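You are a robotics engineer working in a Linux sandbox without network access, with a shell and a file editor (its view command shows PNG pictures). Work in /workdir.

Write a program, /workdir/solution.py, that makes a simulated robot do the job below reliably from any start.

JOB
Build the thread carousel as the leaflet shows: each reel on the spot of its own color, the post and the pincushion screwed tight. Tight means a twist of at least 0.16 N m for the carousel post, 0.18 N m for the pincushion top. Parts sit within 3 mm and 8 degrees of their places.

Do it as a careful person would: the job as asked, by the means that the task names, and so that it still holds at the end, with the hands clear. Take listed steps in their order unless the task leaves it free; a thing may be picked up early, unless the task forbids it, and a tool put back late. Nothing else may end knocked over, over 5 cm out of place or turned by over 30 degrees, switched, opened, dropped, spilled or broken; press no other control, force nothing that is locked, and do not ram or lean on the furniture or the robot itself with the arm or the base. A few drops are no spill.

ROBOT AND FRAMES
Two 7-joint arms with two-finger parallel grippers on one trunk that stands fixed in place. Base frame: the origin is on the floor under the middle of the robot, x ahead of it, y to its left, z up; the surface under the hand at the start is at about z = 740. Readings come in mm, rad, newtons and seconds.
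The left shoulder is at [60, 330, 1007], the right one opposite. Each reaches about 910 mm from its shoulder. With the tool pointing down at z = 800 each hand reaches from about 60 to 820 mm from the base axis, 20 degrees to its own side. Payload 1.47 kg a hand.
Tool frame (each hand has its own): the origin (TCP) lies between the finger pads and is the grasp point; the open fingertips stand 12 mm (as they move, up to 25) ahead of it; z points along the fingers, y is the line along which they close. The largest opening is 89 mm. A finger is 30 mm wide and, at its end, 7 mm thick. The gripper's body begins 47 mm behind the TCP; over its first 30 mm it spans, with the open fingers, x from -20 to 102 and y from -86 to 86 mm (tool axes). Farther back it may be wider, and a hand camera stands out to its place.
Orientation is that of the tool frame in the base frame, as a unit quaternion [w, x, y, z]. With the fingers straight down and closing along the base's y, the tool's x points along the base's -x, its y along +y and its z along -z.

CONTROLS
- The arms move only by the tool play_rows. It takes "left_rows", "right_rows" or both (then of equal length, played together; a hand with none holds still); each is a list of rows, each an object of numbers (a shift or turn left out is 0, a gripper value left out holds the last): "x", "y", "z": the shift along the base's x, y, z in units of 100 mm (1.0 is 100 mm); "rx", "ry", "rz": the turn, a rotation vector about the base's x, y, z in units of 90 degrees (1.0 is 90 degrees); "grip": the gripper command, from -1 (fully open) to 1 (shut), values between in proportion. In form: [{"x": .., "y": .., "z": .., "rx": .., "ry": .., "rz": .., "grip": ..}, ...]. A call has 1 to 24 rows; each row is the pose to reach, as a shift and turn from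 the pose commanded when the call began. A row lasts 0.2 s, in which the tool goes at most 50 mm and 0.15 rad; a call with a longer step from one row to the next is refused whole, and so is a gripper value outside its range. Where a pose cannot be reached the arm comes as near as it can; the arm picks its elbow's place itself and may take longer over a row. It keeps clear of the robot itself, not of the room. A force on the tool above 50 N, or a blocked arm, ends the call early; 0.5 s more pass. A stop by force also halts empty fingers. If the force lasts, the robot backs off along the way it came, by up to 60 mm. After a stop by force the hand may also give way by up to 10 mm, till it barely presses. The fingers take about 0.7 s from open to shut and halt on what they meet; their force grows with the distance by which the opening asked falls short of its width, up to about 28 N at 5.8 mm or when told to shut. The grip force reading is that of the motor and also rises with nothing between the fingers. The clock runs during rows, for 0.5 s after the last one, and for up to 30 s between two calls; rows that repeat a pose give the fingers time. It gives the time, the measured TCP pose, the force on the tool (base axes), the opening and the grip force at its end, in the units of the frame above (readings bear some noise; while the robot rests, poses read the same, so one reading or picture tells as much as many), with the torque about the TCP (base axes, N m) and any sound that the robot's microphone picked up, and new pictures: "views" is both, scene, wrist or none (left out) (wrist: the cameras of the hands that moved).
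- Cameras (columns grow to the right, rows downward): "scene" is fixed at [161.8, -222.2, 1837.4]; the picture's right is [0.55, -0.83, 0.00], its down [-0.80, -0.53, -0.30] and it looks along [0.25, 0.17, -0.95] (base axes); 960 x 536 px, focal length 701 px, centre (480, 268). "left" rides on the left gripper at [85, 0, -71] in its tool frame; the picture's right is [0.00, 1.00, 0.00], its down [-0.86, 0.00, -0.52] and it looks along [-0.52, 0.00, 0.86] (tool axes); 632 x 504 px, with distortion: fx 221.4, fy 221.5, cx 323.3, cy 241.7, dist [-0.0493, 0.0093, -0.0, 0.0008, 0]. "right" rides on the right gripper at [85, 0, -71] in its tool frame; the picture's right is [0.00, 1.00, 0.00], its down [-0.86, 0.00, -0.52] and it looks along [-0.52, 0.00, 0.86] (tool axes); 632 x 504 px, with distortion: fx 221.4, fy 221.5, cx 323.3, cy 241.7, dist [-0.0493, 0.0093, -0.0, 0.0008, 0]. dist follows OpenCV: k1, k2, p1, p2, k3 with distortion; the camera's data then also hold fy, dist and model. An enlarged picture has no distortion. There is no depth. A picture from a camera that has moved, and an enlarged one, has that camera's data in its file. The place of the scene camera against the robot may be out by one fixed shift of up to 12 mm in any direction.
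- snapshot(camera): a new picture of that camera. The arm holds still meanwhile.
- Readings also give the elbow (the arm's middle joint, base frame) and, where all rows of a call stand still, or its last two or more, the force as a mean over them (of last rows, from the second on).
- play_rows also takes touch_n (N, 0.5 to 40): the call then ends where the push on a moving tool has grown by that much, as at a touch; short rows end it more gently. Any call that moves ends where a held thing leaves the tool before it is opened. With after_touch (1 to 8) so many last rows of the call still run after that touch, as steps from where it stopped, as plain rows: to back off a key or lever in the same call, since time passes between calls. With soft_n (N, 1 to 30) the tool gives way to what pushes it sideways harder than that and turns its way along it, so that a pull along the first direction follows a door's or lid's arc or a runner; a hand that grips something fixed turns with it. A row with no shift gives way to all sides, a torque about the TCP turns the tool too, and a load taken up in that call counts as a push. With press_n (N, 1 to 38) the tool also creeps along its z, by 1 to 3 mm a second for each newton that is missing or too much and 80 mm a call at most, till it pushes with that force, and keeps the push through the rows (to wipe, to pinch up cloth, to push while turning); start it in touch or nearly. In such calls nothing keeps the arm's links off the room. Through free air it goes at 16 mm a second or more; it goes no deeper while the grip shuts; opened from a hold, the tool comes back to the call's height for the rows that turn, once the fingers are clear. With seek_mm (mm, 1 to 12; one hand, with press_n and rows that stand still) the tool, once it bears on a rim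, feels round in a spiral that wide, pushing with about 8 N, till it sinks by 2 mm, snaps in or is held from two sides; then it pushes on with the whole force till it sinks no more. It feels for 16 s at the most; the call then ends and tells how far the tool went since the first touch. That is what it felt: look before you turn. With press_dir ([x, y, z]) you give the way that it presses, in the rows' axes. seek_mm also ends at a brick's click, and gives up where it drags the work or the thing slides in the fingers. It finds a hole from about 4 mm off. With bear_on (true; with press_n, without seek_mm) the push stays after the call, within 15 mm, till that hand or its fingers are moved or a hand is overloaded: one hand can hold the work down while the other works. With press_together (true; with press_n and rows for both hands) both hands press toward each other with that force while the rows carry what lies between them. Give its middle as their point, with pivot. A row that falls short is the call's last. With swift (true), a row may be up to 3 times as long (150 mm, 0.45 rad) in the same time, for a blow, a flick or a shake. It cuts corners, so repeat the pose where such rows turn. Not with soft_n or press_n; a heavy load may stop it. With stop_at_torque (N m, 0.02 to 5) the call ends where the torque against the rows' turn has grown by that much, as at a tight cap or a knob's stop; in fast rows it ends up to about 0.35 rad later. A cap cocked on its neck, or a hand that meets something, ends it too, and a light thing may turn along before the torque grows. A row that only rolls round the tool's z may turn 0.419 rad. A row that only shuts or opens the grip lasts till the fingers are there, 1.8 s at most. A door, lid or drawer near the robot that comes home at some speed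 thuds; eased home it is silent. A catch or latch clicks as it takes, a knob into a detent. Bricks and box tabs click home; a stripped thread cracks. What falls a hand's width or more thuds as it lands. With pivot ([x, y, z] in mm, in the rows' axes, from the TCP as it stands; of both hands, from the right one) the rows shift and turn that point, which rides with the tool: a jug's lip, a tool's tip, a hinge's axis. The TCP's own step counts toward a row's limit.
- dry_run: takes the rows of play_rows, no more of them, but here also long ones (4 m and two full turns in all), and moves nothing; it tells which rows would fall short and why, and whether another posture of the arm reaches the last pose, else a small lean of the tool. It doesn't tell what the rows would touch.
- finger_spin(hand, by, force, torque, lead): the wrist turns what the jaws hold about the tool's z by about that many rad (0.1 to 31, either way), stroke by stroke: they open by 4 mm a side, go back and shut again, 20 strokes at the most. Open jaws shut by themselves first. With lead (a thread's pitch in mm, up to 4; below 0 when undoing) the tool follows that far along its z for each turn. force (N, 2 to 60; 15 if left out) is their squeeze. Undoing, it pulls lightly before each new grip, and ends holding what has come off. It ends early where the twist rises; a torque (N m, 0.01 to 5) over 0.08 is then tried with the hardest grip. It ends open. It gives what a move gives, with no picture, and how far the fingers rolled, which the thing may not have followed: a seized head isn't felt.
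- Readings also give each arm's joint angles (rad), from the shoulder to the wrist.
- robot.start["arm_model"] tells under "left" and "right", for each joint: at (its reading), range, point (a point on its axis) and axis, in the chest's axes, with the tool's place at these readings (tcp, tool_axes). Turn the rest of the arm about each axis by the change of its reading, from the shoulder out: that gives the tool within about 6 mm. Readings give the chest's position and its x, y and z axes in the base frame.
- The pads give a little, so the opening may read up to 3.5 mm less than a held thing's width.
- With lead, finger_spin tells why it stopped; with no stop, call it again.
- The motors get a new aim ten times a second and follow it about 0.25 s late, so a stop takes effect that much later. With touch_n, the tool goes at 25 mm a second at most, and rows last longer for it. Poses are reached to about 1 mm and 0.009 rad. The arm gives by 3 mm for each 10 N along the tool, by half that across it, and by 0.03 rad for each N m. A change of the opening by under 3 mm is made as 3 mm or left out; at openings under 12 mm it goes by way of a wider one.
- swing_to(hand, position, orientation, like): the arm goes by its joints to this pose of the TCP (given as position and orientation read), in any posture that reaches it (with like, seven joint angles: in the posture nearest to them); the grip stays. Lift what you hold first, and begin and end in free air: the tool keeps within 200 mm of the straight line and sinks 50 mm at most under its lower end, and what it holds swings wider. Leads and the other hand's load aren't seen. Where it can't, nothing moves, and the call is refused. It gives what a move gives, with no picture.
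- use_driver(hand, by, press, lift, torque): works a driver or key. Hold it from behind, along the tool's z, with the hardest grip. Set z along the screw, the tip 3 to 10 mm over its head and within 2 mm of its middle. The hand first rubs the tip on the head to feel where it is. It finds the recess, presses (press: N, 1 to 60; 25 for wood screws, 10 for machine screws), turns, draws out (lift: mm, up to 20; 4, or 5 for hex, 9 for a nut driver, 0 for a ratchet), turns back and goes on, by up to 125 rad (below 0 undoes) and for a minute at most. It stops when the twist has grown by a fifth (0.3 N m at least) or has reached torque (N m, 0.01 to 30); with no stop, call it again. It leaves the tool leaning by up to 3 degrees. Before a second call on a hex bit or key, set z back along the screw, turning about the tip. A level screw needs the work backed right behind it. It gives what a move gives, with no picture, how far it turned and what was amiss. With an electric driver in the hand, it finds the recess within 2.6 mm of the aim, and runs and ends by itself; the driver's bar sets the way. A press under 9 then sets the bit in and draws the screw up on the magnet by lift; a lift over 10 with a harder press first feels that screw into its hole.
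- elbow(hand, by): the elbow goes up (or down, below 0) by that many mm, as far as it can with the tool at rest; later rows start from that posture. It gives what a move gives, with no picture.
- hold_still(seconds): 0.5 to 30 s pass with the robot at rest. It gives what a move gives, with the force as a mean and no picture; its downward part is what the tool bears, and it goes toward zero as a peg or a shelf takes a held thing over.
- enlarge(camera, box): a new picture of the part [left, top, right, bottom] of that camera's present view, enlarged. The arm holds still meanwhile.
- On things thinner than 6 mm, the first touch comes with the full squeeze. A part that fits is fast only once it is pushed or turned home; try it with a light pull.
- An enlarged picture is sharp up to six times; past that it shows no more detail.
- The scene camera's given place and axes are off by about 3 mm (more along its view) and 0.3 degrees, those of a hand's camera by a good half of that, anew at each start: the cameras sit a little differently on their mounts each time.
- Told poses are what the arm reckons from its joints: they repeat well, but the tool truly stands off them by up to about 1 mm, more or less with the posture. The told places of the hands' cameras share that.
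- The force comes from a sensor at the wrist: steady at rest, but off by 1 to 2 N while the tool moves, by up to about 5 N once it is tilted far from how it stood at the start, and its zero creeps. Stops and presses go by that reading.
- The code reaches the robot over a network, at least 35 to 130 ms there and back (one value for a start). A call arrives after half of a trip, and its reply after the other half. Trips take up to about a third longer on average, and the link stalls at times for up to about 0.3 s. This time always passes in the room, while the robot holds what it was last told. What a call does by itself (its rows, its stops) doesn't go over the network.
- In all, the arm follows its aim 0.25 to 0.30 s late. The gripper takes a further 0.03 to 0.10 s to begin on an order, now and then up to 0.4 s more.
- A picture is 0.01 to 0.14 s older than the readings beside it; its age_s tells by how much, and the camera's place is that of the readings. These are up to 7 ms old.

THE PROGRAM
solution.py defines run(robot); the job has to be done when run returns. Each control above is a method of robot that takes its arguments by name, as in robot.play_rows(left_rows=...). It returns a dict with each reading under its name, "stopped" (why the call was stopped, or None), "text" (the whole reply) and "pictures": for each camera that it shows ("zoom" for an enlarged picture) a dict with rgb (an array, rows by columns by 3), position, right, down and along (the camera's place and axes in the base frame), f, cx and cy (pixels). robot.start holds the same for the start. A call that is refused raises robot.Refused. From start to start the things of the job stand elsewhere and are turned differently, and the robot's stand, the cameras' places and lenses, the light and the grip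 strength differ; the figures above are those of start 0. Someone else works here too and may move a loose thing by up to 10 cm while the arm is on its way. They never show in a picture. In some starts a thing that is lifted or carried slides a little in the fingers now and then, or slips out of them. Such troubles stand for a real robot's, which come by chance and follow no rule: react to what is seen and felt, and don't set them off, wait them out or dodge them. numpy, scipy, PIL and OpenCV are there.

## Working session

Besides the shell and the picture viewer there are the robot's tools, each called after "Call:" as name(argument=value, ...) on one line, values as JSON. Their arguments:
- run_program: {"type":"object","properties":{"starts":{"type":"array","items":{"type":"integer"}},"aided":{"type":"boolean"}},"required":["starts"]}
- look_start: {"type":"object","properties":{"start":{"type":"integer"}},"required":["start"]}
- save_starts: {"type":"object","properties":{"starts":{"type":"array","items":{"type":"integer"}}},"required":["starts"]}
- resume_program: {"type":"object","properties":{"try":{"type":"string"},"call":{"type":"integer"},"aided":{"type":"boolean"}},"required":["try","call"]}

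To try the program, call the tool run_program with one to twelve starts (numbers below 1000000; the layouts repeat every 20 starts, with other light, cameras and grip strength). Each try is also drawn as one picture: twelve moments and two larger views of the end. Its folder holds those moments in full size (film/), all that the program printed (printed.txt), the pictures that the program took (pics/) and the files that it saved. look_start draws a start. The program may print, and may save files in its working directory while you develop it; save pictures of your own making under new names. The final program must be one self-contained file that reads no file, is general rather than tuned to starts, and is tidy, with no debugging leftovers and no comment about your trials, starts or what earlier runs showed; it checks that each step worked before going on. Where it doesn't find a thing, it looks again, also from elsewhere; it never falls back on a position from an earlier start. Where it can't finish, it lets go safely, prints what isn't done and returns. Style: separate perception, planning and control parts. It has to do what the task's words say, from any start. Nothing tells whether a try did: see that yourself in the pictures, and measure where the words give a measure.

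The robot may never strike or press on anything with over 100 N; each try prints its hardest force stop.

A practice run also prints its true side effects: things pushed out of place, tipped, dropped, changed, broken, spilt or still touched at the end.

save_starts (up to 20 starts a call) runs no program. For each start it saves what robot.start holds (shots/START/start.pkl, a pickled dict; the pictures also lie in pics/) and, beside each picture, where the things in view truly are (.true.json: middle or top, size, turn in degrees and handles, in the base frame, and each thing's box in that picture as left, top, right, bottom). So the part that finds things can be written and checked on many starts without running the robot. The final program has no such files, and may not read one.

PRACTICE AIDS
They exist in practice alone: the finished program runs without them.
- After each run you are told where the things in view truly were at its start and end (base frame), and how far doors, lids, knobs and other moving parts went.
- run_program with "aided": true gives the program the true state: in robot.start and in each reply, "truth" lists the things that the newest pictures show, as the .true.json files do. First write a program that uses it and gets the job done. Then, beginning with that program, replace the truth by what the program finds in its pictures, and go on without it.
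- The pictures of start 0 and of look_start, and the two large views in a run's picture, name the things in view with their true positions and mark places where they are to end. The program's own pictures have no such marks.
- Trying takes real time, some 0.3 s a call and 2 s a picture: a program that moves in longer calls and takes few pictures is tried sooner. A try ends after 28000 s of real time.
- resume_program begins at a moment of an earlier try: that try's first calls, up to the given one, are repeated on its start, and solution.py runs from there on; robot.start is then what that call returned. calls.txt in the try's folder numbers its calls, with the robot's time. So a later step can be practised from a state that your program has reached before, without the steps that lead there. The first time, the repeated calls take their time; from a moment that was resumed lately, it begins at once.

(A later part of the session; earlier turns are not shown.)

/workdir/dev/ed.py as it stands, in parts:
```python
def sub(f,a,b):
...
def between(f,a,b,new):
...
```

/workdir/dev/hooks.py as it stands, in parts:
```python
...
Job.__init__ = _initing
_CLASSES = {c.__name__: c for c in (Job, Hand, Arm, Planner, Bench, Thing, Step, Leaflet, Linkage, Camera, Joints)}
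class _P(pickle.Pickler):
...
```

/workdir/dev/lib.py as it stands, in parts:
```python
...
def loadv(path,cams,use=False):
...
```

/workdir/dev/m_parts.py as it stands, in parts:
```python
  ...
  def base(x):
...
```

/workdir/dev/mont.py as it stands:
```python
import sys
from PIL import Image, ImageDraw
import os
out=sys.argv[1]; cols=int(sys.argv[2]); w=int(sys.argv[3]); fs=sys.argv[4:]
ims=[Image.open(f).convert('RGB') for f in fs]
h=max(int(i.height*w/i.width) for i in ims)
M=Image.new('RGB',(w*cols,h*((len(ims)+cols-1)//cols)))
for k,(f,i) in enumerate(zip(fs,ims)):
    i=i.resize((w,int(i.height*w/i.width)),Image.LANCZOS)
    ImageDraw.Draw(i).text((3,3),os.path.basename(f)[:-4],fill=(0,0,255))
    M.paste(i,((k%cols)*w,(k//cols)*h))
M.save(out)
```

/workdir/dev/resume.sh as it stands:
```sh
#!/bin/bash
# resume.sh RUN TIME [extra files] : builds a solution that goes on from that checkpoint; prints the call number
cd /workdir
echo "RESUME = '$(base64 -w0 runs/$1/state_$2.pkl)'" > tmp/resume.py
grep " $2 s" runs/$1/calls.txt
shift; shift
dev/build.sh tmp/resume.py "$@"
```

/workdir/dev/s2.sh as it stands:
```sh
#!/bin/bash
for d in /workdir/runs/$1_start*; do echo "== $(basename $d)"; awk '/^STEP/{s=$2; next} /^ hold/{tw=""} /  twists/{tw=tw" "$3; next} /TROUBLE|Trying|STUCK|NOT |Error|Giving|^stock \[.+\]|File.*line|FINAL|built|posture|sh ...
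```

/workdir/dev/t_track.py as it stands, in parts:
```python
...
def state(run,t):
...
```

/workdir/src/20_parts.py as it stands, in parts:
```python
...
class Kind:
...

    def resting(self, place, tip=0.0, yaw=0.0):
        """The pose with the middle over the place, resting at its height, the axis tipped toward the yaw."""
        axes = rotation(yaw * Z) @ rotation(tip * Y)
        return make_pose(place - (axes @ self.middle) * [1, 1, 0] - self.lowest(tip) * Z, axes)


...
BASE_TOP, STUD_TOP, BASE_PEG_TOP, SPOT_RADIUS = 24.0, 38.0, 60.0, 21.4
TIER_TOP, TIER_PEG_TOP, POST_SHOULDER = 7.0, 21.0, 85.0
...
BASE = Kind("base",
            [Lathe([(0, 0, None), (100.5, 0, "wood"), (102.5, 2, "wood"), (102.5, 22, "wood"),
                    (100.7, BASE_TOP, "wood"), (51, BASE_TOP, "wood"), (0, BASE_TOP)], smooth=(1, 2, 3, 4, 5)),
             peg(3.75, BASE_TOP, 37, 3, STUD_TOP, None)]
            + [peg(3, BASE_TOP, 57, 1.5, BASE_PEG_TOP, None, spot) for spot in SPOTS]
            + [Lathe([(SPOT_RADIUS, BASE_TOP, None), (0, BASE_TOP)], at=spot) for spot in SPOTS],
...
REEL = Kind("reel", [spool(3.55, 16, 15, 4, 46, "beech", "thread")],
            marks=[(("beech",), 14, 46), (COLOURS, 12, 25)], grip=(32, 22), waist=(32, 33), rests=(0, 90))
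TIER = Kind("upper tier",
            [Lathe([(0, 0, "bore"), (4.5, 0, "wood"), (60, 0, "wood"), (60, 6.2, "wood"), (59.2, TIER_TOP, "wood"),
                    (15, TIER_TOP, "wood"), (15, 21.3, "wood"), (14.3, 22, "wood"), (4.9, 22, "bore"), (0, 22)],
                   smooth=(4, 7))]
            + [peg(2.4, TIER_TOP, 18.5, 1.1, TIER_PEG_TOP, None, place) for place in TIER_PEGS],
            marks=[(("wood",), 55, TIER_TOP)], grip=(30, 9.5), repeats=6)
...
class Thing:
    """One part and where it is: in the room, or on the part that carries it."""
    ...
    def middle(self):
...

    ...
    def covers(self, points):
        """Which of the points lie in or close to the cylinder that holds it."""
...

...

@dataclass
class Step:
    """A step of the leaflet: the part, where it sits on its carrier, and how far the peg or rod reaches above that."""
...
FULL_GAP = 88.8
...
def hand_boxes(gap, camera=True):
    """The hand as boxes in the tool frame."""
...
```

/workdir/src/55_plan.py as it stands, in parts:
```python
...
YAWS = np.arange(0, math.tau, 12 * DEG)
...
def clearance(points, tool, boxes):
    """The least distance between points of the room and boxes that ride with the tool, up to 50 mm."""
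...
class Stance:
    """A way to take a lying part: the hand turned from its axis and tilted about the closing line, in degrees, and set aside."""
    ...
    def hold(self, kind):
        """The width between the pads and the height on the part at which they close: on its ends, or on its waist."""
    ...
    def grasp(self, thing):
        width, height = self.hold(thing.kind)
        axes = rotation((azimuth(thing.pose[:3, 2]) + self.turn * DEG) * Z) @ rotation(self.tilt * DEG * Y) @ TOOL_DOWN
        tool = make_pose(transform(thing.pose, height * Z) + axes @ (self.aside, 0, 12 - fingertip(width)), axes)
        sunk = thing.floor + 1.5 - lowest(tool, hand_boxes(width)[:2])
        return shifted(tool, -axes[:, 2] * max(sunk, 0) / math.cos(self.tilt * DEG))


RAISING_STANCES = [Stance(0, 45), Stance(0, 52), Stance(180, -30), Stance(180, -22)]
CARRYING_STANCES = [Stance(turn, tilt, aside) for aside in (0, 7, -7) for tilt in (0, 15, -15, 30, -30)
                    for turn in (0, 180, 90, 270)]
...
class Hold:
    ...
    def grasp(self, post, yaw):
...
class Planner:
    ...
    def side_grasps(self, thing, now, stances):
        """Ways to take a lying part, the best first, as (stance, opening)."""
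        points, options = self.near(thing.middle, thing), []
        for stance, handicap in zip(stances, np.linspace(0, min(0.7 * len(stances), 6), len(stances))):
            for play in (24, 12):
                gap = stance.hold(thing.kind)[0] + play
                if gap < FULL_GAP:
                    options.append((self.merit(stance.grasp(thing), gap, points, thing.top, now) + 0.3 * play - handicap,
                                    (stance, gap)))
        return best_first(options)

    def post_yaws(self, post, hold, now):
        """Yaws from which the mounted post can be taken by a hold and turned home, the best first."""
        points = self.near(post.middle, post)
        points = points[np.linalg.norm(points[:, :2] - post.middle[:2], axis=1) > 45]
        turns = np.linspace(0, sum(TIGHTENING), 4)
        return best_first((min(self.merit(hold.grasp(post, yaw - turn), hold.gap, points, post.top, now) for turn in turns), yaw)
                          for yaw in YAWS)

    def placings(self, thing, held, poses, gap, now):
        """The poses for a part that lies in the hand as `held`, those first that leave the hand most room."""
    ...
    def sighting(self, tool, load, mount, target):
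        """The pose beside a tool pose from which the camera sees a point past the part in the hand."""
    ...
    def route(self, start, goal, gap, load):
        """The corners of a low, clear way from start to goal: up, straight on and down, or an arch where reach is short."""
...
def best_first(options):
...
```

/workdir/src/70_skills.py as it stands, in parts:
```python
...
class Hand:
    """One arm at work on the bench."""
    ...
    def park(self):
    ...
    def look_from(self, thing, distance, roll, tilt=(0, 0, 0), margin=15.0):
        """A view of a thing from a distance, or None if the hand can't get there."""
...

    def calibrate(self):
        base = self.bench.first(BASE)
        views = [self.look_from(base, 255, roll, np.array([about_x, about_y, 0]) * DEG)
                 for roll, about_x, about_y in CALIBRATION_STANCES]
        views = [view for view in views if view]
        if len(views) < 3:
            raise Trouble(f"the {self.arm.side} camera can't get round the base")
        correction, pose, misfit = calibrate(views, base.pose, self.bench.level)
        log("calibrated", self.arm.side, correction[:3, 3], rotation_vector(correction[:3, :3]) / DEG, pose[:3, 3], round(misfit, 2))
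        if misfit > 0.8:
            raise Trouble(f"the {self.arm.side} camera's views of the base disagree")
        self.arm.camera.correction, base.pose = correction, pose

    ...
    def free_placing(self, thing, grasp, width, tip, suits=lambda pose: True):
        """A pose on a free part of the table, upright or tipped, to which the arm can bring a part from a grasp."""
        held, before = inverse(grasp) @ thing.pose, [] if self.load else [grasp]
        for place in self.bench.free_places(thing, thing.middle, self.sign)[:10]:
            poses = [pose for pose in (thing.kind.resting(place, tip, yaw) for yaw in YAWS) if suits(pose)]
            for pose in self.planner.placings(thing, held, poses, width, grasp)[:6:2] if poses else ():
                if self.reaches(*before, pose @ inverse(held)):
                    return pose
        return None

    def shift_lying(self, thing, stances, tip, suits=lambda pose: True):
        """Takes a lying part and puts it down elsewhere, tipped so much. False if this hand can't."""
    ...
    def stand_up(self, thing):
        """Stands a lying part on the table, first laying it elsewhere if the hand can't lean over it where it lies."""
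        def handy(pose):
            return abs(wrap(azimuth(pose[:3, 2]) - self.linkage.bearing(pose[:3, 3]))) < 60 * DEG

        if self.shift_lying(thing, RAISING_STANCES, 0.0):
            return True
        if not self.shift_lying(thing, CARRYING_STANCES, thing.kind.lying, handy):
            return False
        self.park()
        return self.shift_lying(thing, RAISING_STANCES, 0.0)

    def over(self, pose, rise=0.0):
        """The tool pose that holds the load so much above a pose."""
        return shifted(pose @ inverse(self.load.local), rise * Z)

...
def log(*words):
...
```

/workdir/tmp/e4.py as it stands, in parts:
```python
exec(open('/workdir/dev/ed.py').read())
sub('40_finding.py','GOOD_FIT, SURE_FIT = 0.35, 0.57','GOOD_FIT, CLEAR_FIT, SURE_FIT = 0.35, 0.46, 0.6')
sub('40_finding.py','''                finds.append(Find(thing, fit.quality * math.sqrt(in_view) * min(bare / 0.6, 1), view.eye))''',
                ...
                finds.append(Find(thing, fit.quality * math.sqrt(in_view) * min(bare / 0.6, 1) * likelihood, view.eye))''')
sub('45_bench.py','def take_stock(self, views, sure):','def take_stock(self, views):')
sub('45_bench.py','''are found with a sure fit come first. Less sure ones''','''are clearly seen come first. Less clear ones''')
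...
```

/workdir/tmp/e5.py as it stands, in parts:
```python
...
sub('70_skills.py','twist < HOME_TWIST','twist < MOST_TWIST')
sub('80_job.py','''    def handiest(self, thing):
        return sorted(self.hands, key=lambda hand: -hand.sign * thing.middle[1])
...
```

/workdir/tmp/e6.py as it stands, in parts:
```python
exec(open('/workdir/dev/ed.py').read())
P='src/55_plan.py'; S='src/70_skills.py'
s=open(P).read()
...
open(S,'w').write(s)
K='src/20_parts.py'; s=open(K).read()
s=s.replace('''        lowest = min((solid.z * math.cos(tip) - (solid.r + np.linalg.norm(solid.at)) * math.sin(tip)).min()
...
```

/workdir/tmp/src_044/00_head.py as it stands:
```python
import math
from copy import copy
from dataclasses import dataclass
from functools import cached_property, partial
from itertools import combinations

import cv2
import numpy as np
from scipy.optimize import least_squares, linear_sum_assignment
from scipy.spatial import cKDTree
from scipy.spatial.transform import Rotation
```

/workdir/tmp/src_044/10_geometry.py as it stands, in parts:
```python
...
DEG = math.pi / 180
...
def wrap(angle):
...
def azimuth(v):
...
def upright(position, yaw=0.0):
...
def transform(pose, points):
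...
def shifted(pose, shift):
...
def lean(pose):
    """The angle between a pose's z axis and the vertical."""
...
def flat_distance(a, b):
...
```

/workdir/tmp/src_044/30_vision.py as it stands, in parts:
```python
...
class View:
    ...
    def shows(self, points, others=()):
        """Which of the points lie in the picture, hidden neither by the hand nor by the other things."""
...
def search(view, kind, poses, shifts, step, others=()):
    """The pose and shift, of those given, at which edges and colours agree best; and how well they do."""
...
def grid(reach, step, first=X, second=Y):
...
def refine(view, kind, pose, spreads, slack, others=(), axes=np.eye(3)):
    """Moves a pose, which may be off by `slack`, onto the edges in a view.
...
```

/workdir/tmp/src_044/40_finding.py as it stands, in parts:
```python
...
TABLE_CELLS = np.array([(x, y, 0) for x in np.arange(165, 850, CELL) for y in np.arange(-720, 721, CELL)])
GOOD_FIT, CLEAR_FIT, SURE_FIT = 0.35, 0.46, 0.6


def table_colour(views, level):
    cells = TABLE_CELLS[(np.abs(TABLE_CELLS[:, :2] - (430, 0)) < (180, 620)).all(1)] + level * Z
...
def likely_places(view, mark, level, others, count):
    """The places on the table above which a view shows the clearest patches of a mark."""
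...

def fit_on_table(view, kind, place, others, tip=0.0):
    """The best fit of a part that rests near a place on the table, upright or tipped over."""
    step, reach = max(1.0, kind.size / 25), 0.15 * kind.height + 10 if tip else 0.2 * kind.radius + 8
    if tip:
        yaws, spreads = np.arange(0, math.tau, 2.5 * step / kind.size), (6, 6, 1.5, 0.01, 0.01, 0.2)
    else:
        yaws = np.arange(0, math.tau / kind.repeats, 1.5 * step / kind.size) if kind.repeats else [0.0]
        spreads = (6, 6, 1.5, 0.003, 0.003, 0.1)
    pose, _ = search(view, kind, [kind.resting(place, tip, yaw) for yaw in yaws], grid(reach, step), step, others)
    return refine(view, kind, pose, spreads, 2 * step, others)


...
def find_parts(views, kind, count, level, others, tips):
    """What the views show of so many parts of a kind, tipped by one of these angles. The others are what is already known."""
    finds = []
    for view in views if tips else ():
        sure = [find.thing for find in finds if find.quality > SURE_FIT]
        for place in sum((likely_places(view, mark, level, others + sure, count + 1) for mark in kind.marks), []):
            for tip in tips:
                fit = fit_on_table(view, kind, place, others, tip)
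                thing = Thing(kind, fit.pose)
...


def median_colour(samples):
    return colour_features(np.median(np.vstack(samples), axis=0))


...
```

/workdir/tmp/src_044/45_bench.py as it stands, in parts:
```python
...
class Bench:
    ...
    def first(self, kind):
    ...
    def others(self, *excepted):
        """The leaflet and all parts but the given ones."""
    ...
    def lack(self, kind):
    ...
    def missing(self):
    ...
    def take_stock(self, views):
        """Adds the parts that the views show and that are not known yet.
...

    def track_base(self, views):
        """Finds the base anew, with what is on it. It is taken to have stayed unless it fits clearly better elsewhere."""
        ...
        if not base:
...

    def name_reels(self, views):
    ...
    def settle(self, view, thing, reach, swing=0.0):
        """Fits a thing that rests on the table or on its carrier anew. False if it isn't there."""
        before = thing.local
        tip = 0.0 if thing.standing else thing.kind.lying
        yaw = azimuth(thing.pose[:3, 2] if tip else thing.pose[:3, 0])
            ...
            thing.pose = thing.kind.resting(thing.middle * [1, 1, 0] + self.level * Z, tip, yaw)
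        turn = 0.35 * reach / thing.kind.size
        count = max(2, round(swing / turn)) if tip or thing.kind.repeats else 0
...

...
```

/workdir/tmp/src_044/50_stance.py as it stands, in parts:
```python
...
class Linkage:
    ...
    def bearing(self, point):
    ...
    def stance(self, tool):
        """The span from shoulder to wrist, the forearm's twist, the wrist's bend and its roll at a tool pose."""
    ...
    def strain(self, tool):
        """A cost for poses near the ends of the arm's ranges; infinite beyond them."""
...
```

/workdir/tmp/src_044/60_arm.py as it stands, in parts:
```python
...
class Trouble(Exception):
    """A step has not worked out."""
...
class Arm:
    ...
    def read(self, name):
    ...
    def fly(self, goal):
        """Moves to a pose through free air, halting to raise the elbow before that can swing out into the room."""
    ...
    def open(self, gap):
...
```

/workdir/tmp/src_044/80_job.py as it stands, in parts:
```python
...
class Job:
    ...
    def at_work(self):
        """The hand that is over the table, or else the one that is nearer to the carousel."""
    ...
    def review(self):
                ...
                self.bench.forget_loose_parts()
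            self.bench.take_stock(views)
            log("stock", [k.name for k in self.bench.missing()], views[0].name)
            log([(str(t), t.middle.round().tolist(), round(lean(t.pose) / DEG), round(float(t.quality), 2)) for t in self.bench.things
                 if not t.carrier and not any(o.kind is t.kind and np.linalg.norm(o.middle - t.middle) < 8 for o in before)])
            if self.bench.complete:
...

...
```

View /workdir/tmp/m.jpg

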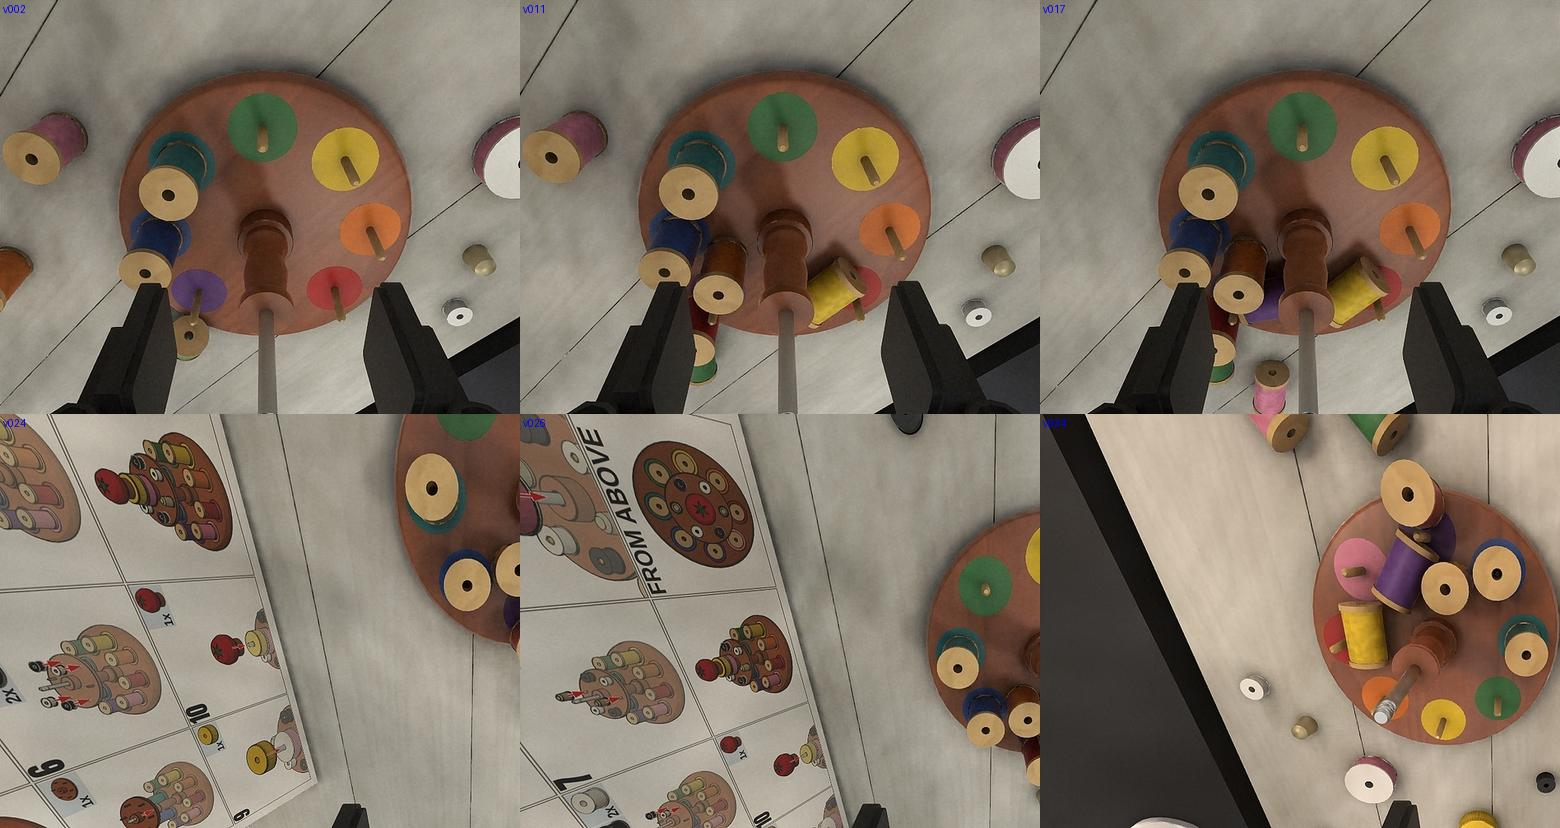

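```bash
cd /workdir && cat > tmp/e7.py <<'E'
exec(open('/workdir/dev/ed.py').read())
sub('55_plan.py','sunk = thing.floor + 1.5 -','sunk = thing.floor + 2 -')
sub('40_finding.py','''GOOD_FIT, CLEAR_FIT, SURE_FIT = 0.35, 0.46, 0.6
''','''GOOD_FIT, CLEAR_FIT, SURE_FIT = 0.35, 0.46, 0.6
FLOORS = (0.0, BASE_TOP, BASE_TOP + REEL.height, BASE_TOP + POST_SHOULDER + TIER_TOP)
PROPPED = [angle * DEG for angle in (30, 45, 60, 75)]
''')
between('40_finding.py','def fit_on_table(','@dataclass\nclass Find','''def fit_resting(view, kind, place, others, tip=0.0):
    """The best fit of a part that rests near a place: upright, tipped over, or propped up on something."""
    step, reach = max(1.0, kind.size / 25), 0.15 * kind.height + 10 if tip else 0.2 * kind.radius + 8
    if tip:
        sway = 0.01 if tip in kind.rests else 0.1
        yaws, spreads = np.arange(0, math.tau, 2.5 * step / kind.size), (6, 6, 1.5, sway, sway, 0.2)
    else:
        yaws = np.arange(0, math.tau / kind.repeats, 1.5 * step / kind.size) if kind.repeats else [0.0]
        spreads = (6, 6, 1.5, 0.003, 0.003, 0.1)
    pose, _ = search(view, kind, [kind.resting(place, tip, yaw) for yaw in yaws], grid(reach, step), step, others)
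    return refine(view, kind, pose, spreads, 2 * step, others)


''')
sub('40_finding.py','fit = fit_on_table(view','fit = fit_resting(view')
sub('45_bench.py','fit_on_table(view','fit_resting(view')
sub('40_finding.py','''def median_colour(''','''def find_strays(views, kind, base, others):
    """The poses in which two views show a part on the carousel or propped up against it, the clearest first."""
    parts = [other for other in others if isinstance(other, Thing) and other.kind not in (BASE, TIER)]
    options = []
    for view, floor, mark in product(views, FLOORS, kind.marks):
        for place in likely_places(view, mark, base.pose[2, 3] + floor, parts, 4):
            if flat_distance(place, base.middle) < BASE.radius + (0 if floor else 2 * kind.size):
                for tip in kind.rests + (PROPPED if floor <= BASE_TOP and kind.size > 20 else []):
                    fit = fit_resting(view, kind, place, others, tip)
                    if fit.quality > GOOD_FIT:
                        checks = [refine(other, kind, fit.pose, (1, 1, 1, 0.03, 0.03, 0.03), 2, others).quality
                                  * math.sqrt(other.shows(transform(fit.pose, kind.hull), others).mean()) for other in views]
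                        options.append((np.sort(checks)[-2:].mean() - 0.05 * (tip in PROPPED), fit.pose))
    log("  strays", kind.name, [(round(float(q), 2), transform(p, kind.middle).round().tolist(), round(lean(p) / DEG)) for q, p in sorted(options, key=lambda o: -o[0])[:6]])
    return best_first(option for option in options if option[0] > GOOD_FIT)


def median_colour(''')
sub('00_head.py','import combinations','import combinations, product')
sub('45_bench.py','''    def track_base(self, views):''','''    def add_strays(self, views):
        """Adds the missing parts that have fallen on the carousel."""
        for kind in self.missing():
            for pose in find_strays(views, kind, self.first(BASE), self.others()):
                stray = Thing(kind, pose)
                if self.lack(kind) and not any(thing.covers(stray.middle) for thing in self.things if thing.kind not in (BASE, TIER)):
                    self.things.append(stray)
        self.name_reels(views)

    def track_base(self, views):''')
between('45_bench.py','''        before = thing.local
        tip = 0.0 if''','''        turn = 0.35 * reach''','''        before, tip = thing.local, thing.kind.nearest_rest(lean(thing.pose))
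        if not thing.carrier:
            floor = min(np.add(FLOORS, self.level), key=lambda floor: abs(floor - thing.floor))
            thing.pose = thing.kind.resting(thing.middle * [1, 1, 0] + floor * Z, tip, azimuth(thing.pose[:3, 2 if tip else 0]))
''')
sub('20_parts.py','''    def resting(self, place''','''    def nearest_rest(self, tip):
        """The angle at which it rests by itself, if that is near the given one; otherwise it is propped up as it is."""
        return next((rest for rest in self.rests if abs(rest - tip) < 12 * DEG), tip)

    def resting(self, place''')
sub('70_skills.py','''    def calibrate(self):''','''    def look_round(self, thing):
        """Views of a thing from three sides, as far as the hand gets there."""
        views = [self.look_from(thing, 270, roll, margin=45) for roll in (-2.0, 0.0, 2.0)]
        return [view for view in views if view]

    def calibrate(self):''')
sub('80_job.py','''            self.bench.take_stock(views)
''','''            self.bench.take_stock(views)
            if self.steps and self.bench.missing():
                self.bench.add_strays(self.at_work().look_round(self.bench.first(BASE)))
''')
sub('80_job.py',"round(float(t.quality), 2)","round(float(getattr(t, 'quality', 0)), 2)")
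E
python tmp/e7.py && cat > tmp/st5.py <<'E'
exec(open('/workdir/dev/t_track.py').read().split("if __name__")[0])
job=state('045_start25',332); b=job.bench
cams={}
vs=[loadv(f'runs/046_start25/v{k:03d}',cams,True) for k in (17,34,32,36)]
b.things=[t for t in b.things if not (t.kind is REEL and not t.carrier)]
t=time.time(); b.add_strays(vs[:3]); print(time.time()-t)
for t in b.things:
    if t.kind is REEL: print(t, t.middle.round(), round(lean(t.pose)/DEG))
E
python tmp/st5.py
```

```text
  strays reel [(0.71, [442.0, -7.0, 787.0], 0), (0.71, [442.0, -7.0, 787.0], 0), (0.67, [372.0, -43.0, 780.0], 90), (0.66, [372.0, -43.0, 780.0], 90), (0.55, [424.0, 45.0, 787.0], 0), (0.52, [424.0, 44.0, 787.0], 0)]
244.11058950424194
blue reel [477.   3. 787.] 0
teal reel [499. -50. 787.] 0
orange reel [442.  -7. 787.] 0
yellow reel [372. -43. 780.] 90
red reel [424.  45. 787.] 0
```

```bash
cd /workdir && cat > tmp/e8.py <<'E'
exec(open('/workdir/dev/ed.py').read())
between('40_finding.py','def find_strays(','def median_colour(','''def find_strays(views, kind, base, others, floors, tips):
    """The poses in which two views show a part on the carousel or beside it, the clearest first."""
    known, options = [other for other in others if other.kind not in (BASE, TIER)], []
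    for view, floor, mark in product(views, floors, kind.marks):
        sure = [Thing(kind, pose) for quality, pose in options if quality > SURE_FIT]
        for place, tip in product(likely_places(view, mark, base.pose[2, 3] + floor, known + sure, 4), tips):
            distance = flat_distance(place, base.middle) - BASE.radius
            if distance < 0 if floor else -10 < distance < 2 * kind.size:
                fit = fit_resting(view, kind, place, others, tip)
                if fit.quality > GOOD_FIT:
                    checks = [refine(other, kind, fit.pose, (1, 1, 1, 0.03, 0.03, 0.03), 2, others).quality
                              * math.sqrt(other.shows(transform(fit.pose, kind.hull), others).mean()) for other in views]
                    options.append((np.sort(checks)[-2:].mean(), fit.pose))
    log("  strays", kind.name, [(round(float(q), 2), transform(p, kind.middle).round().tolist(), round(lean(p) / DEG)) for q, p in sorted(options, key=lambda o: -o[0])[:6]])
    return best_first(option for option in options if option[0] > GOOD_FIT)


''')
between('45_bench.py','    def add_strays(','    def track_base(','''    def add_strays(self, views):
        """Adds the missing parts that have fallen on the carousel or lean against it."""
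        base = self.first(BASE)
        for propped in (False, True):
            for kind in self.missing():
                near = [thing for thing in self.things if flat_distance(thing.middle, base.middle) < 2 * BASE.radius]
                floors, tips = (FLOORS[:2], PROPPED) if propped else (FLOORS, kind.rests)
                for pose in find_strays(views, kind, base, near, floors, tips):
                    stray = Thing(kind, pose)
                    if self.lack(kind) and not any(thing.covers(stray.middle) for thing in self.things
                                                   if thing.kind not in (BASE, TIER)):
                        self.things.append(stray)
        self.name_reels(views)

''')
E
python tmp/e8.py; cat > tmp/drop2.py <<'E'

_DROPS = dict(globals().get("DROPS", {}))
_lineup = Hand.line_up
def _dropping(hand, step):
    index = [s is step for s in _job[0].steps].index(True)
    if index in _DROPS:
        radius = _DROPS.pop(index)
        load, carrier = hand.load, hand.bench.first(step.carrier)
        poses = [carrier.pose @ step.place @ upright((0, 0, 0), turn) for turn in YAWS]
        pose = hand.planner.placings(load, load.local, poses, hand.arm.gap, hand.arm.aim)[0]
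        goal = hand.planner.sighting(hand.over(pose, step.depth + 20), load, hand.arm.mount, pose[:3, 3] + step.depth * Z)
        corners = hand.planner.route(hand.arm.aim, goal, hand.arm.gap, load)
        hand.arm.fly(corners[0])
        way = hand.linkage.way(hand.arm.aim, corners[1], 10)
        centre = hand.bench.first(BASE).middle
        dist = [flat_distance(p[:3, 3], centre) for p in way]
        k = next((i for i, d in enumerate(dist) if d < radius), int(np.argmin(dist)))
        print("DROP at", round(dist[k]), "height", round((way[k] @ load.local)[2, 3]))
        hand.arm.fly(way[k])
        gap = hand.arm.gap
        hand.arm.open(gap + 10); hand.arm.open(gap - 6)
        raise Trouble("dev drop")
    return _lineup(hand, step)
Hand.line_up = _dropping
E
echo "DROPS={3:100,4:75,5:108,6:60,7:85,8:50,10:75,11:50,12:95,14:55,15:80}; STOP_AT=16" > tmp/stop.py; sed -i 's/_CLASSES = {c.__name__: c for c in (Job,/_CLASSES = {c.__name__: c for c in (Stance, Job,/' dev/hooks.py; dev/resume.sh 045_start25 332.3 tmp/stop.py tmp/drop2.py
```

```text
228 332.3 s play_rows
2228 solution.py
```

Call:
resume_program(try="045_start25", call=228, aided=true)

```text
start 25: the program ran to its end; ended at 1234 s after 477 calls; force stops 0; side effects: none; picture: runs/047_start25/film.png
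truly, at the start (base frame, mm): quilting thread reel middle [602.0, 272.0, 763.0], turned -132.0 degrees; quilting thread reel middle [543.0, 122.0, 763.0], turned -69.0 degrees; quilting thread reel middle [263.0, 258.0, 763.0], turned -85.0 degrees; quilting thread reel middle [340.0, 129.0, 763.0], turned -130.0 degrees; quilting thread reel middle [606.0, 74.0, 763.0], turned 101.0 degrees; quilting thread reel middle [350.0, 281.0, 763.0], turned -60.0 degrees; quilting thread reel middle [251.0, 148.0, 763.0], turned 88.0 degrees; quilting thread reel middle [567.0, -2.0, 763.0], turned 167.0 degrees; upper tier middle [559.0, -484.0, 751.0], turned 34.0 degrees; brass thimble middle [402.0, 114.0, 751.0], turned -81.0 degrees; wound bobbin middle [242.0, -99.0, 746.0], turned -2.0 degrees; wound bobbin middle [531.0, -209.0, 746.0], turned 74.0 degrees; brass thimble middle [278.0, -141.0, 751.0], turned 140.0 degrees; wound bobbin middle [240.0, -471.0, 746.0], turned 20.0 degrees; wound bobbin middle [261.0, -296.0, 746.0], turned 5.0 degrees; ribbon roll middle [336.0, -204.0, 750.0], turned 80.0 degrees
truly, at the end (base frame, mm): quilting thread reel middle [385.0, -33.0, 780.0], turned -164.0 degrees; quilting thread reel middle [372.0, -102.0, 787.0], turned -28.0 degrees; quilting thread reel middle [424.0, -124.0, 787.0], turned 79.0 degrees; quilting thread reel middle [477.0, -103.0, 787.0], turned -109.0 degrees; quilting thread reel middle [499.0, -50.0, 787.0], turned 148.0 degrees; quilting thread reel middle [477.0, 2.0, 787.0], turned -48.0 degrees; quilting thread reel middle [251.0, 148.0, 763.0], turned 88.0 degrees; quilting thread reel middle [567.0, -2.0, 763.0], turned 167.0 degrees; upper tier middle [559.0, -484.0, 751.0], turned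 34.0 degrees; brass thimble middle [402.0, 114.0, 751.0], turned -81.0 degrees; wound bobbin middle [242.0, -99.0, 746.0], turned -2.0 degrees; wound bobbin middle [531.0, -209.0, 746.0], turned 74.0 degrees; brass thimble middle [278.0, -141.0, 751.0], turned 140.0 degrees; wound bobbin middle [240.0, -471.0, 746.0], turned 20.0 degrees; wound bobbin middle [261.0, -296.0, 746.0], turned 5.0 degrees; ribbon roll middle [336.0, -204.0, 750.0], turned 80.0 degrees
```

```bash
cd /workdir; grep -E "^STEP|DROP|TROUBLE|strays|^stock|^\[\(|^ pick|shift lying|Giving|NOT|Error|!" runs/047_start25/printed.txt | cut -c1-230
```

```text
STEP 3 green reel t=332.3
 pick green reel left 144 0 54
DROP at 93 height 886
   ! 345.8 {'heard': 'thud'}
TROUBLE: dev drop.
  strays reel [(0.77, [397.0, 37.0, 787.0], 0), (0.18, [415.0, -17.0, 833.0], 0)]
stock [] v002
[('green reel', [397.0, 37.0, 787.0], 0, 0.0)]
STEP 3 green reel t=414.6
 pick green reel right 192 14 54
STEP 4 yellow reel t=470.1
 pick yellow reel left 60 0 54
DROP at 70 height 916
   ! 487.5 {'heard': 'thud'}
TROUBLE: dev drop.
  strays reel [(0.76, [416.0, -11.0, 779.0], 90), (0.22, [480.0, -1.0, 826.0], 90), (0.07, [392.0, -79.0, 780.0], 90)]
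stock [] v032
[('yellow reel', [416.0, -11.0, 779.0], 90, 0.0)]
STEP 4 yellow reel t=555.1
 shift lying yellow reel right Stance(turn=0, tilt=30, aside=-7) 56 [ 558.5  -154.92  756.  ] 1.5707963267948966
 shift lying yellow reel right Stance(turn=180, tilt=-22, aside=0.0) 56 [ 570. -135.  740.] 0.0
 pick yellow reel right 312 0 54
STEP 5 orange reel t=668.1
 pick orange reel left 48 0 54
DROP at 103 height 884
   ! 685.4 {'heard': 'thud'}
TROUBLE: dev drop.
stock [] v068
[('orange reel', [528.0, 89.0, 755.0], 90, 0.65)]
STEP 5 orange reel t=711.3
 shift lying orange reel left Stance(turn=180, tilt=-22, aside=0.0) 56 [525.  90. 740.] 0.0
 pick orange reel right 336 0 54
STEP 6 red reel t=803.7
 pick red reel left 72 0 54
DROP at 67 height 838
TROUBLE: dev drop.
  strays reel [(0.4, [388.0, -32.0, 780.0], 90), (0.18, [380.0, -23.0, 780.0], 90), (0.17, [397.0, -31.0, 826.0], 90)]
stock [] v098
[('red reel', [388.0, -32.0, 780.0], 90, 0.0)]
STEP 6 red reel t=888.8
TROUBLE: neither hand can stand the red reel up.
  strays reel [(0.56, [385.0, -33.0, 780.0], 90), (0.56, [385.0, -33.0, 780.0], 90), (0.32, [390.0, -32.0, 780.0], 90)]
stock [] v121
STEP 6 red reel t=993.2
TROUBLE: neither hand can stand the red reel up.
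  strays reel [(0.59, [385.0, -33.0, 780.0], 90), (0.59, [385.0, -33.0, 780.0], 90), (0.3, [392.0, -31.0, 780.0], 90), (0.17, [369.0, -23.0, 787.0], 0), (0.12, [411.0, -59.0, 787.0], 0)]
stock [] v144
STEP 6 red reel t=1093.1
TROUBLE: neither hand can stand the red reel up.
  strays reel [(0.59, [385.0, -33.0, 780.0], 90), (0.28, [392.0, -31.0, 780.0], 90), (0.16, [398.0, -30.0, 826.0], 90)]
stock [] v167
STEP 6 red reel t=1196.3
TROUBLE: neither hand can stand the red reel up.
NOT done: red reel, pink reel, purple reel, upper tier, black bobbin, black bobbin, white bobbin, white bobbin, thimble, thimble, ribbon roll, tape measure, pincushion.
```

```bash
cd /workdir && cat > tmp/st4.py <<'E'
exec(open('/workdir/dev/t_track.py').read().split("if __name__")[0])
log=lambda *a:None
job=state('047_start25',993); b=job.bench
reel=next(t for t in b.things if t.kind is REEL and t.colour=='red')
print(reel.middle, azimuth(reel.pose[:3,2])/DEG, azimuth(reel.middle-b.first(BASE).middle)/DEG)
h=job.hands[0]; pts=h.planner.near(reel.middle,reel)
res=[]
for turn in (0,180,90,270):
  for tilt in (0,15,-15,30,-30,40,-40,50,-50):
    for aside in (0,7,-7):
      for play in (12,8):
        s=Stance(turn,tilt,aside); g=s.grasp(reel); gap=s.hold(REEL)[0]+play
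        room=[clearance(pts,shifted(g,r*Z),hand_boxes(gap)) for r in (0,30)]
        res.append((round(min(room),1),np.round(room,1).tolist(),turn,tilt,aside,play,[round(hh.linkage.strain(g),1) for hh in job.hands]))
for r in sorted(res,reverse=True)[:14]: print(r)
E
python tmp/st4.py; python dev/mont.py tmp/m.jpg 3 480 runs/047_start25/v141.jpg runs/047_start25/v142.jpg runs/047_start25/v143.jpg
```

```text
[385.42 -33.05 779.84] -73.95042869965025 155.57671755607188
(np.float64(2.8), [2.8, 5.8], 180, 50, -7, 12, [inf, 6.6])
(np.float64(2.8), [2.8, 5.8], 0, -50, 7, 12, [inf, 0.0])
(np.float64(2.4), [2.4, 6.0], 180, 50, -7, 8, [inf, 6.6])
(np.float64(2.4), [2.4, 6.0], 0, -50, 7, 8, [inf, 0.0])
(np.float64(1.9), [1.9, 3.0], 180, 40, -7, 8, [inf, 6.0])
(np.float64(1.9), [1.9, 3.0], 0, -40, 7, 8, [inf, 0.0])
(np.float64(1.2), [1.5, 1.2], 180, 40, -7, 12, [inf, 6.0])
(np.float64(1.2), [1.5, 1.2], 0, -40, 7, 12, [inf, 0.0])
(np.float64(-1.4), [-1.4, 1.0], 180, 30, -7, 12, [2.8, 5.2])
(np.float64(-1.4), [-1.4, 1.0], 0, -30, 7, 12, [2.8, 0.0])
(np.float64(-1.4), [-1.4, 0.7], 180, 30, -7, 8, [2.8, 5.2])
(np.float64(-1.4), [-1.4, 0.7], 0, -30, 7, 8, [2.8, 0.0])
(np.float64(-1.4), [-1.4, -0.4], 180, 50, 0, 12, [inf, 6.6])
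(np.float64(-1.4), [-1.4, -0.4], 0, -50, 0, 12, [inf, 0.0])
```

View /workdir/tmp/m.jpg

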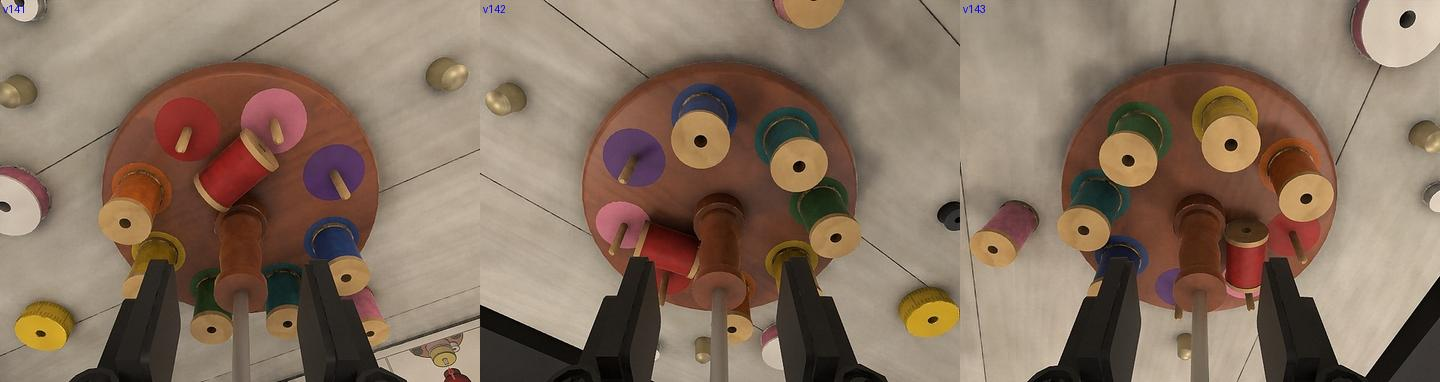

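```bash
cd /workdir && cat > tmp/e9.py <<'E'
exec(open('/workdir/dev/ed.py').read())
between('55_plan.py','CARRYING_STANCES =','\n\n@dataclass\nclass Hold','''CARRYING_STANCES = [Stance(turn, tilt, aside) for aside in (0, 7, -7, 14, -14) for tilt in (0, 15, -15, 30, -30, 45, -45)
                    for turn in (0, 180, 90, 270)]
''')
sub('55_plan.py','if gap < FULL_GAP:','if gap < FULL_GAP and abs(stance.aside) < 0.6 * thing.kind.size:')
E
python tmp/e9.py; echo "DROPS={7:85,8:50,10:75,11:50,12:95,14:55,15:80}; STOP_AT=16" > tmp/stop.py; dev/resume.sh 047_start25 888.8 tmp/stop.py tmp/drop2.py; head -5 runs/047_start25/calls.txt
```

```text
565 888.8 s play_rows
2228 solution.py
1 2.4 s swing_to
2 5.0 s swing_to
3 7.2 s play_rows
4 7.3 s enlarge
5 7.4 s enlarge
```

Call:
resume_program(try="047_start25", call=565, aided=true)

```text
start 25: the program ran to its end; ended at 1413 s after 352 calls; force stops 0; side effects: none; picture: runs/048_start25/film.png
truly, at the start (base frame, mm): quilting thread reel middle [602.0, 272.0, 763.0], turned -132.0 degrees; quilting thread reel middle [543.0, 122.0, 763.0], turned -69.0 degrees; quilting thread reel middle [263.0, 258.0, 763.0], turned -85.0 degrees; quilting thread reel middle [340.0, 129.0, 763.0], turned -130.0 degrees; quilting thread reel middle [606.0, 74.0, 763.0], turned 101.0 degrees; quilting thread reel middle [350.0, 281.0, 763.0], turned -60.0 degrees; quilting thread reel middle [251.0, 148.0, 763.0], turned 88.0 degrees; quilting thread reel middle [567.0, -2.0, 763.0], turned 167.0 degrees; upper tier middle [559.0, -484.0, 751.0], turned 34.0 degrees; brass thimble middle [402.0, 114.0, 751.0], turned -81.0 degrees; wound bobbin middle [242.0, -99.0, 746.0], turned -2.0 degrees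; wound bobbin middle [531.0, -209.0, 746.0], turned 74.0 degrees; brass thimble middle [278.0, -141.0, 751.0], turned 140.0 degrees; wound bobbin middle [240.0, -471.0, 746.0], turned 20.0 degrees; wound bobbin middle [261.0, -296.0, 746.0], turned 5.0 degrees; ribbon roll middle [336.0, -204.0, 750.0], turned 80.0 degrees
truly, at the end (base frame, mm): quilting thread reel middle [351.0, -50.0, 787.0], turned 103.0 degrees; quilting thread reel middle [372.0, -102.0, 787.0], turned -28.0 degrees; quilting thread reel middle [424.0, -124.0, 787.0], turned 79.0 degrees; quilting thread reel middle [477.0, -103.0, 787.0], turned -109.0 degrees; quilting thread reel middle [499.0, -50.0, 787.0], turned 148.0 degrees; quilting thread reel middle [477.0, 2.0, 787.0], turned -48.0 degrees; quilting thread reel middle [251.0, 148.0, 763.0], turned 88.0 degrees; quilting thread reel middle [585.0, -13.0, 755.0], turned -90.0 degrees; upper tier middle [559.0, -484.0, 751.0], turned 34.0 degrees; brass thimble middle [402.0, 114.0, 751.0], turned -81.0 degrees; wound bobbin middle [242.0, -99.0, 746.0], turned -2.0 degrees; wound bobbin middle [531.0, -209.0, 746.0], turned 74.0 degrees; brass thimble middle [278.0, -141.0, 751.0], turned 140.0 degrees; wound bobbin middle [240.0, -471.0, 746.0], turned 20.0 degrees; wound bobbin middle [261.0, -296.0, 746.0], turned 5.0 degrees; ribbon roll middle [336.0, -204.0, 750.0], turned 80.0 degrees
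```

```bash
cd /workdir && grep -E "^STEP|DROP|TROUBLE|strays|^stock|^\[\(|^ pick|shift lying|Giving|NOT|Error|!" runs/048_start25/printed.txt | cut -c1-230; python - <<'E'
import re
L=open('/workdir/runs/048_start25/printed.txt').read()
i=L.index('DROP'); print(L[i:i+3500])
E
```

```text
STEP 6 red reel t=888.8
 shift lying red reel right Stance(turn=180, tilt=30, aside=-14) 56 [ 562.89 -156.87  756.  ] 1.5707963267948966
 shift lying red reel right Stance(turn=180, tilt=-22, aside=0.0) 56 [ 570. -135.  740.] 0.0
 pick red reel right 312 0 54
STEP 7 pink reel t=971.1
 pick pink reel right 312 0 54
DROP at 84 height 848
TROUBLE: dev drop.
stock [] v013
[('pink reel', [609.0, -67.0, 756.0], 90, 0.77)]
STEP 7 pink reel t=1014.4
 shift lying pink reel right Stance(turn=180, tilt=30, aside=7) 56 [563.99 -84.35 756.  ] 1.5707963267948966
 shift lying pink reel left Stance(turn=180, tilt=15, aside=0) 56 [563.99   5.65 756.  ] 1.5707963267948966
TROUBLE: neither hand can stand the pink reel up.
stock [] v039
STEP 7 pink reel t=1118.1
 shift lying pink reel left Stance(turn=90, tilt=0, aside=0) 70.0 [563.99   5.65 756.  ] 1.5707963267948966
 shift lying pink reel right Stance(turn=270, tilt=0, aside=0) 70.0 [562. -15. 756.] 1.5707963267948966
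TROUBLE: neither hand can stand the pink reel up.
stock [] v065
STEP 7 pink reel t=1225.6
 shift lying pink reel right Stance(turn=270, tilt=0, aside=0) 70.0 [562. -15. 756.] 1.5707963267948966
 shift lying pink reel left Stance(turn=90, tilt=0, aside=0) 70.0 [562.  15. 756.] 1.5707963267948966
TROUBLE: neither hand can stand the pink reel up.
stock [] v091
STEP 7 pink reel t=1325.4
 shift lying pink reel left Stance(turn=90, tilt=0, aside=0) 70.0 [562.  15. 756.] 1.5707963267948966
 shift lying pink reel right Stance(turn=270, tilt=0, aside=0) 70.0 [562. -15. 756.] 1.5707963267948966
TROUBLE: neither hand can stand the pink reel up.
NOT done: pink reel, purple reel, upper tier, black bobbin, black bobbin, white bobbin, white bobbin, thimble, thimble, ribbon roll, tape measure, pincushion.
DROP at 84 height 848
TROUBLE: dev drop.
  elbow left 77.0 [0.175, -0.7, -0.332, 2.513, -0.216, 1.311, -1.593] [339.4, 400.1, 1000.1]
     -> 44.0 [-0.003, -0.67, -0.192, 2.517, -0.124, 1.292, -1.688] [339.7, 399.7, 1000.2]
  base [(0.08, 0.69, [-0.5, 0.8], 0.3), (0.0, 0.69, [-0.4, 0.8], 0.3), (0.08, 0.74, [-0.1, 0.5], 0.0), (0.0, 0.74, [-0.1, 0.4], 0.0), (0.08, 0.66, [-0.2, 0.5], 0.0), (0.0, 0.66, [-0.2, 0.4], 0.0)]
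stock [] v013
[('pink reel', [609.0, -67.0, 756.0], 90, 0.77)]
STEP 7 pink reel t=1014.4
 shift lying pink reel right Stance(turn=180, tilt=30, aside=7) 56 [563.99 -84.35 756.  ] 1.5707963267948966
  settle pink reel v033 [586.03 -66.05 755.45] [ 0.23 -1.37 -0.55] -0.4 0.91 0.95
  grip 32.0 [-0.7, -0.6, 0.0] 27.9 [0.737, 0.62, -0.321, 1.979, -0.707, 0.169, 1.297]
  held v034 [-0.38  0.01 -0.04] 0.87 0.68
  held v035 [ 0.29 -0.35  0.01] 0.87 0.63
  down [ 0.34 -0.45 -0.65] stopped in row 5 (right hand): the force on the tool changed
 shift lying pink reel left Stance(turn=180, tilt=15, aside=0) 56 [563.99   5.65 756.  ] 1.5707963267948966
  settle pink reel v036 [564.15 -83.85 755.48] [ 0.17  0.51 -0.52] 0.3 0.91 0.89
  grip 32.0 [0.0, -0.2, -0.1] 28.1 [0.538, 0.846, 0.23, 1.435, -0.565, 0.827, 1.484]
  held v037 [-0.22  0.31 -0.06] 0.95 0.66
  held v038 [-0.22 -0.09  0.06] 0.94 0.61
  down [ 0.2  -0.92 -0.71] stopped in row 5 (left hand): the force on the tool changed 
TROUBLE: neither hand can stand the pink reel up.
  base [(0.08, 0.69, [-0.1, 0.4], 0.3), (0.0, 0.69, [-0.0, 0.3], 0.3), (0.08, 0.73, [0.0, 0.1], -0.0), (0.0, 0.73, [0.0, 0.0], -0.0), (0.08, 0.66, [0.3, 0.1], -0.0), (0.0, 0.66, [0.3, 0.1], -0.0)]
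stock [] v039
[]
STEP 7 pink reel t=1118.1
 shift lying pink reel left Stance(turn=90, tilt=0, aside=0) 70.0 [563.99   5.65 756.  ] 1.5707963267948966
  settle pink reel v059 [564.48   4.87 755.69] [-0.05 -0.27 -0.31] -0.1 0.96 0.97
  grip 45.9 [0.7, 0.1, 0.5] 28.1 [0.456, 0.73, 0.101, 1.599, -0.087, 0.817, -0.559]
  held v060 [-0.2  -0.39  0.09] 0.89 0.87
  held v061 [-0.16 -0.07  0.19] 0.86 0.89
  down [-0.06  0.27 -0.69] stopped in row 6 (left hand): the force on the tool changed 
 shift lying pink reel right Stance(turn=270, tilt=0, aside=0) 70.0 [562. -15. 756.] 1.5707963267948966
  settle pink reel v062 [563.69   5.1  755.43] [-0.3  -0.54 -0.57] -0.5 0.98 0.98
  grip 45.9 [-1.1, -0.2, -0.5] 28.2 [0.286, 0.815, 0.382, 1.504, -0.356, 0.888, -1.199]
  held v063 [-0.35 -0.06  0.27] 0.85 0.93
  held v064 [-0.38 -0.08  0.14] 0.87 0.92
  down [-0.24  0.29 -1.04] stopped in row 5 (right hand): the force on the tool changed
TROUBLE: neither hand can stand the pink reel up.
  base [(0.08, 0.7, [0.0, 0.6], 0.3), (0.0, 0.7, [0.1, 0.5], 0.3), (0.08, 0.73, [0.2, -0.1], 0.0), (0.0, 0.73, [0.2, -0.1], 0.0), (0.08, 0.66, [0.2, 0.1], 0.0), (0.0, 0.66, [0.2, 0.1], 0.0)]
stock [] v065
[]
STEP 7 pink reel t=1225.6
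 shift lying pink reel right Stance(turn=270, tilt=0, aside=0) 70.0 [562. -15. 756.] 1.5707963267948966
  settle pink reel v085 [561.79 -13.9  755.47] [-0.18 -1.22 -0.53] -0.3 0.97 0.98
  grip 45.9 [-1.3, -0.2, 0.0] 27.5 [0.246, 0.768, 0.368, 1.581, -0.339, 0.857, -0.827]
  held v086 [-0.41  0.11  0.42] 0.84 0.93
  held v087 [-0.16 -0.14  0.43] 0.83 0.92
  down [ 0.55  0.59 -1.06] stopped in row 5 (right hand): the force on the tool changed
 shift lying pink reel left Stance(turn=90, tilt=0, aside=0) 70.0 [562.  15. 756.] 1.5707963267948966
  settle pink reel v088 [562.55 -13.53 755.92] [ 0.55  1.47 -0.08] 0.4 0.96 0.97
 
```

```bash
cd /workdir && cat > tmp/e10.py <<'E'
exec(open('/workdir/dev/ed.py').read())
sub('55_plan.py','''    def post_yaws(''','''    def easy_to_raise(self, kind, pose, now):
        """Whether a part that lay in this pose would point away from the arm and leave it several ways to stand it up."""
        return (abs(wrap(azimuth(pose[:3, 2]) - self.linkage.bearing(pose[:3, 3]))) < 60 * DEG
                and len(self.side_grasps(Thing(kind, pose), now, RAISING_STANCES)) > 2)

    def post_yaws(''')
between('70_skills.py','        def handy(pose):','    def over(','''        if self.shift_lying(thing, RAISING_STANCES, 0.0):
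            return True
        if not self.shift_lying(thing, CARRYING_STANCES, thing.kind.lying,
                                lambda pose: self.planner.easy_to_raise(thing.kind, pose, self.arm.aim)):
            return False
        self.park()
        return self.shift_lying(thing, RAISING_STANCES, 0.0)

''')
sub('70_skills.py','self.sign)[:10]:','self.sign)[:16]:')
E
python tmp/e10.py; echo "DROPS={8:50,10:75,11:50,12:95,14:55,15:80}; STOP_AT=16" > tmp/stop.py; dev/resume.sh 048_start25 1014.4 tmp/stop.py tmp/drop2.py
```

```text
675 1014.4 s play_rows
2231 solution.py
```

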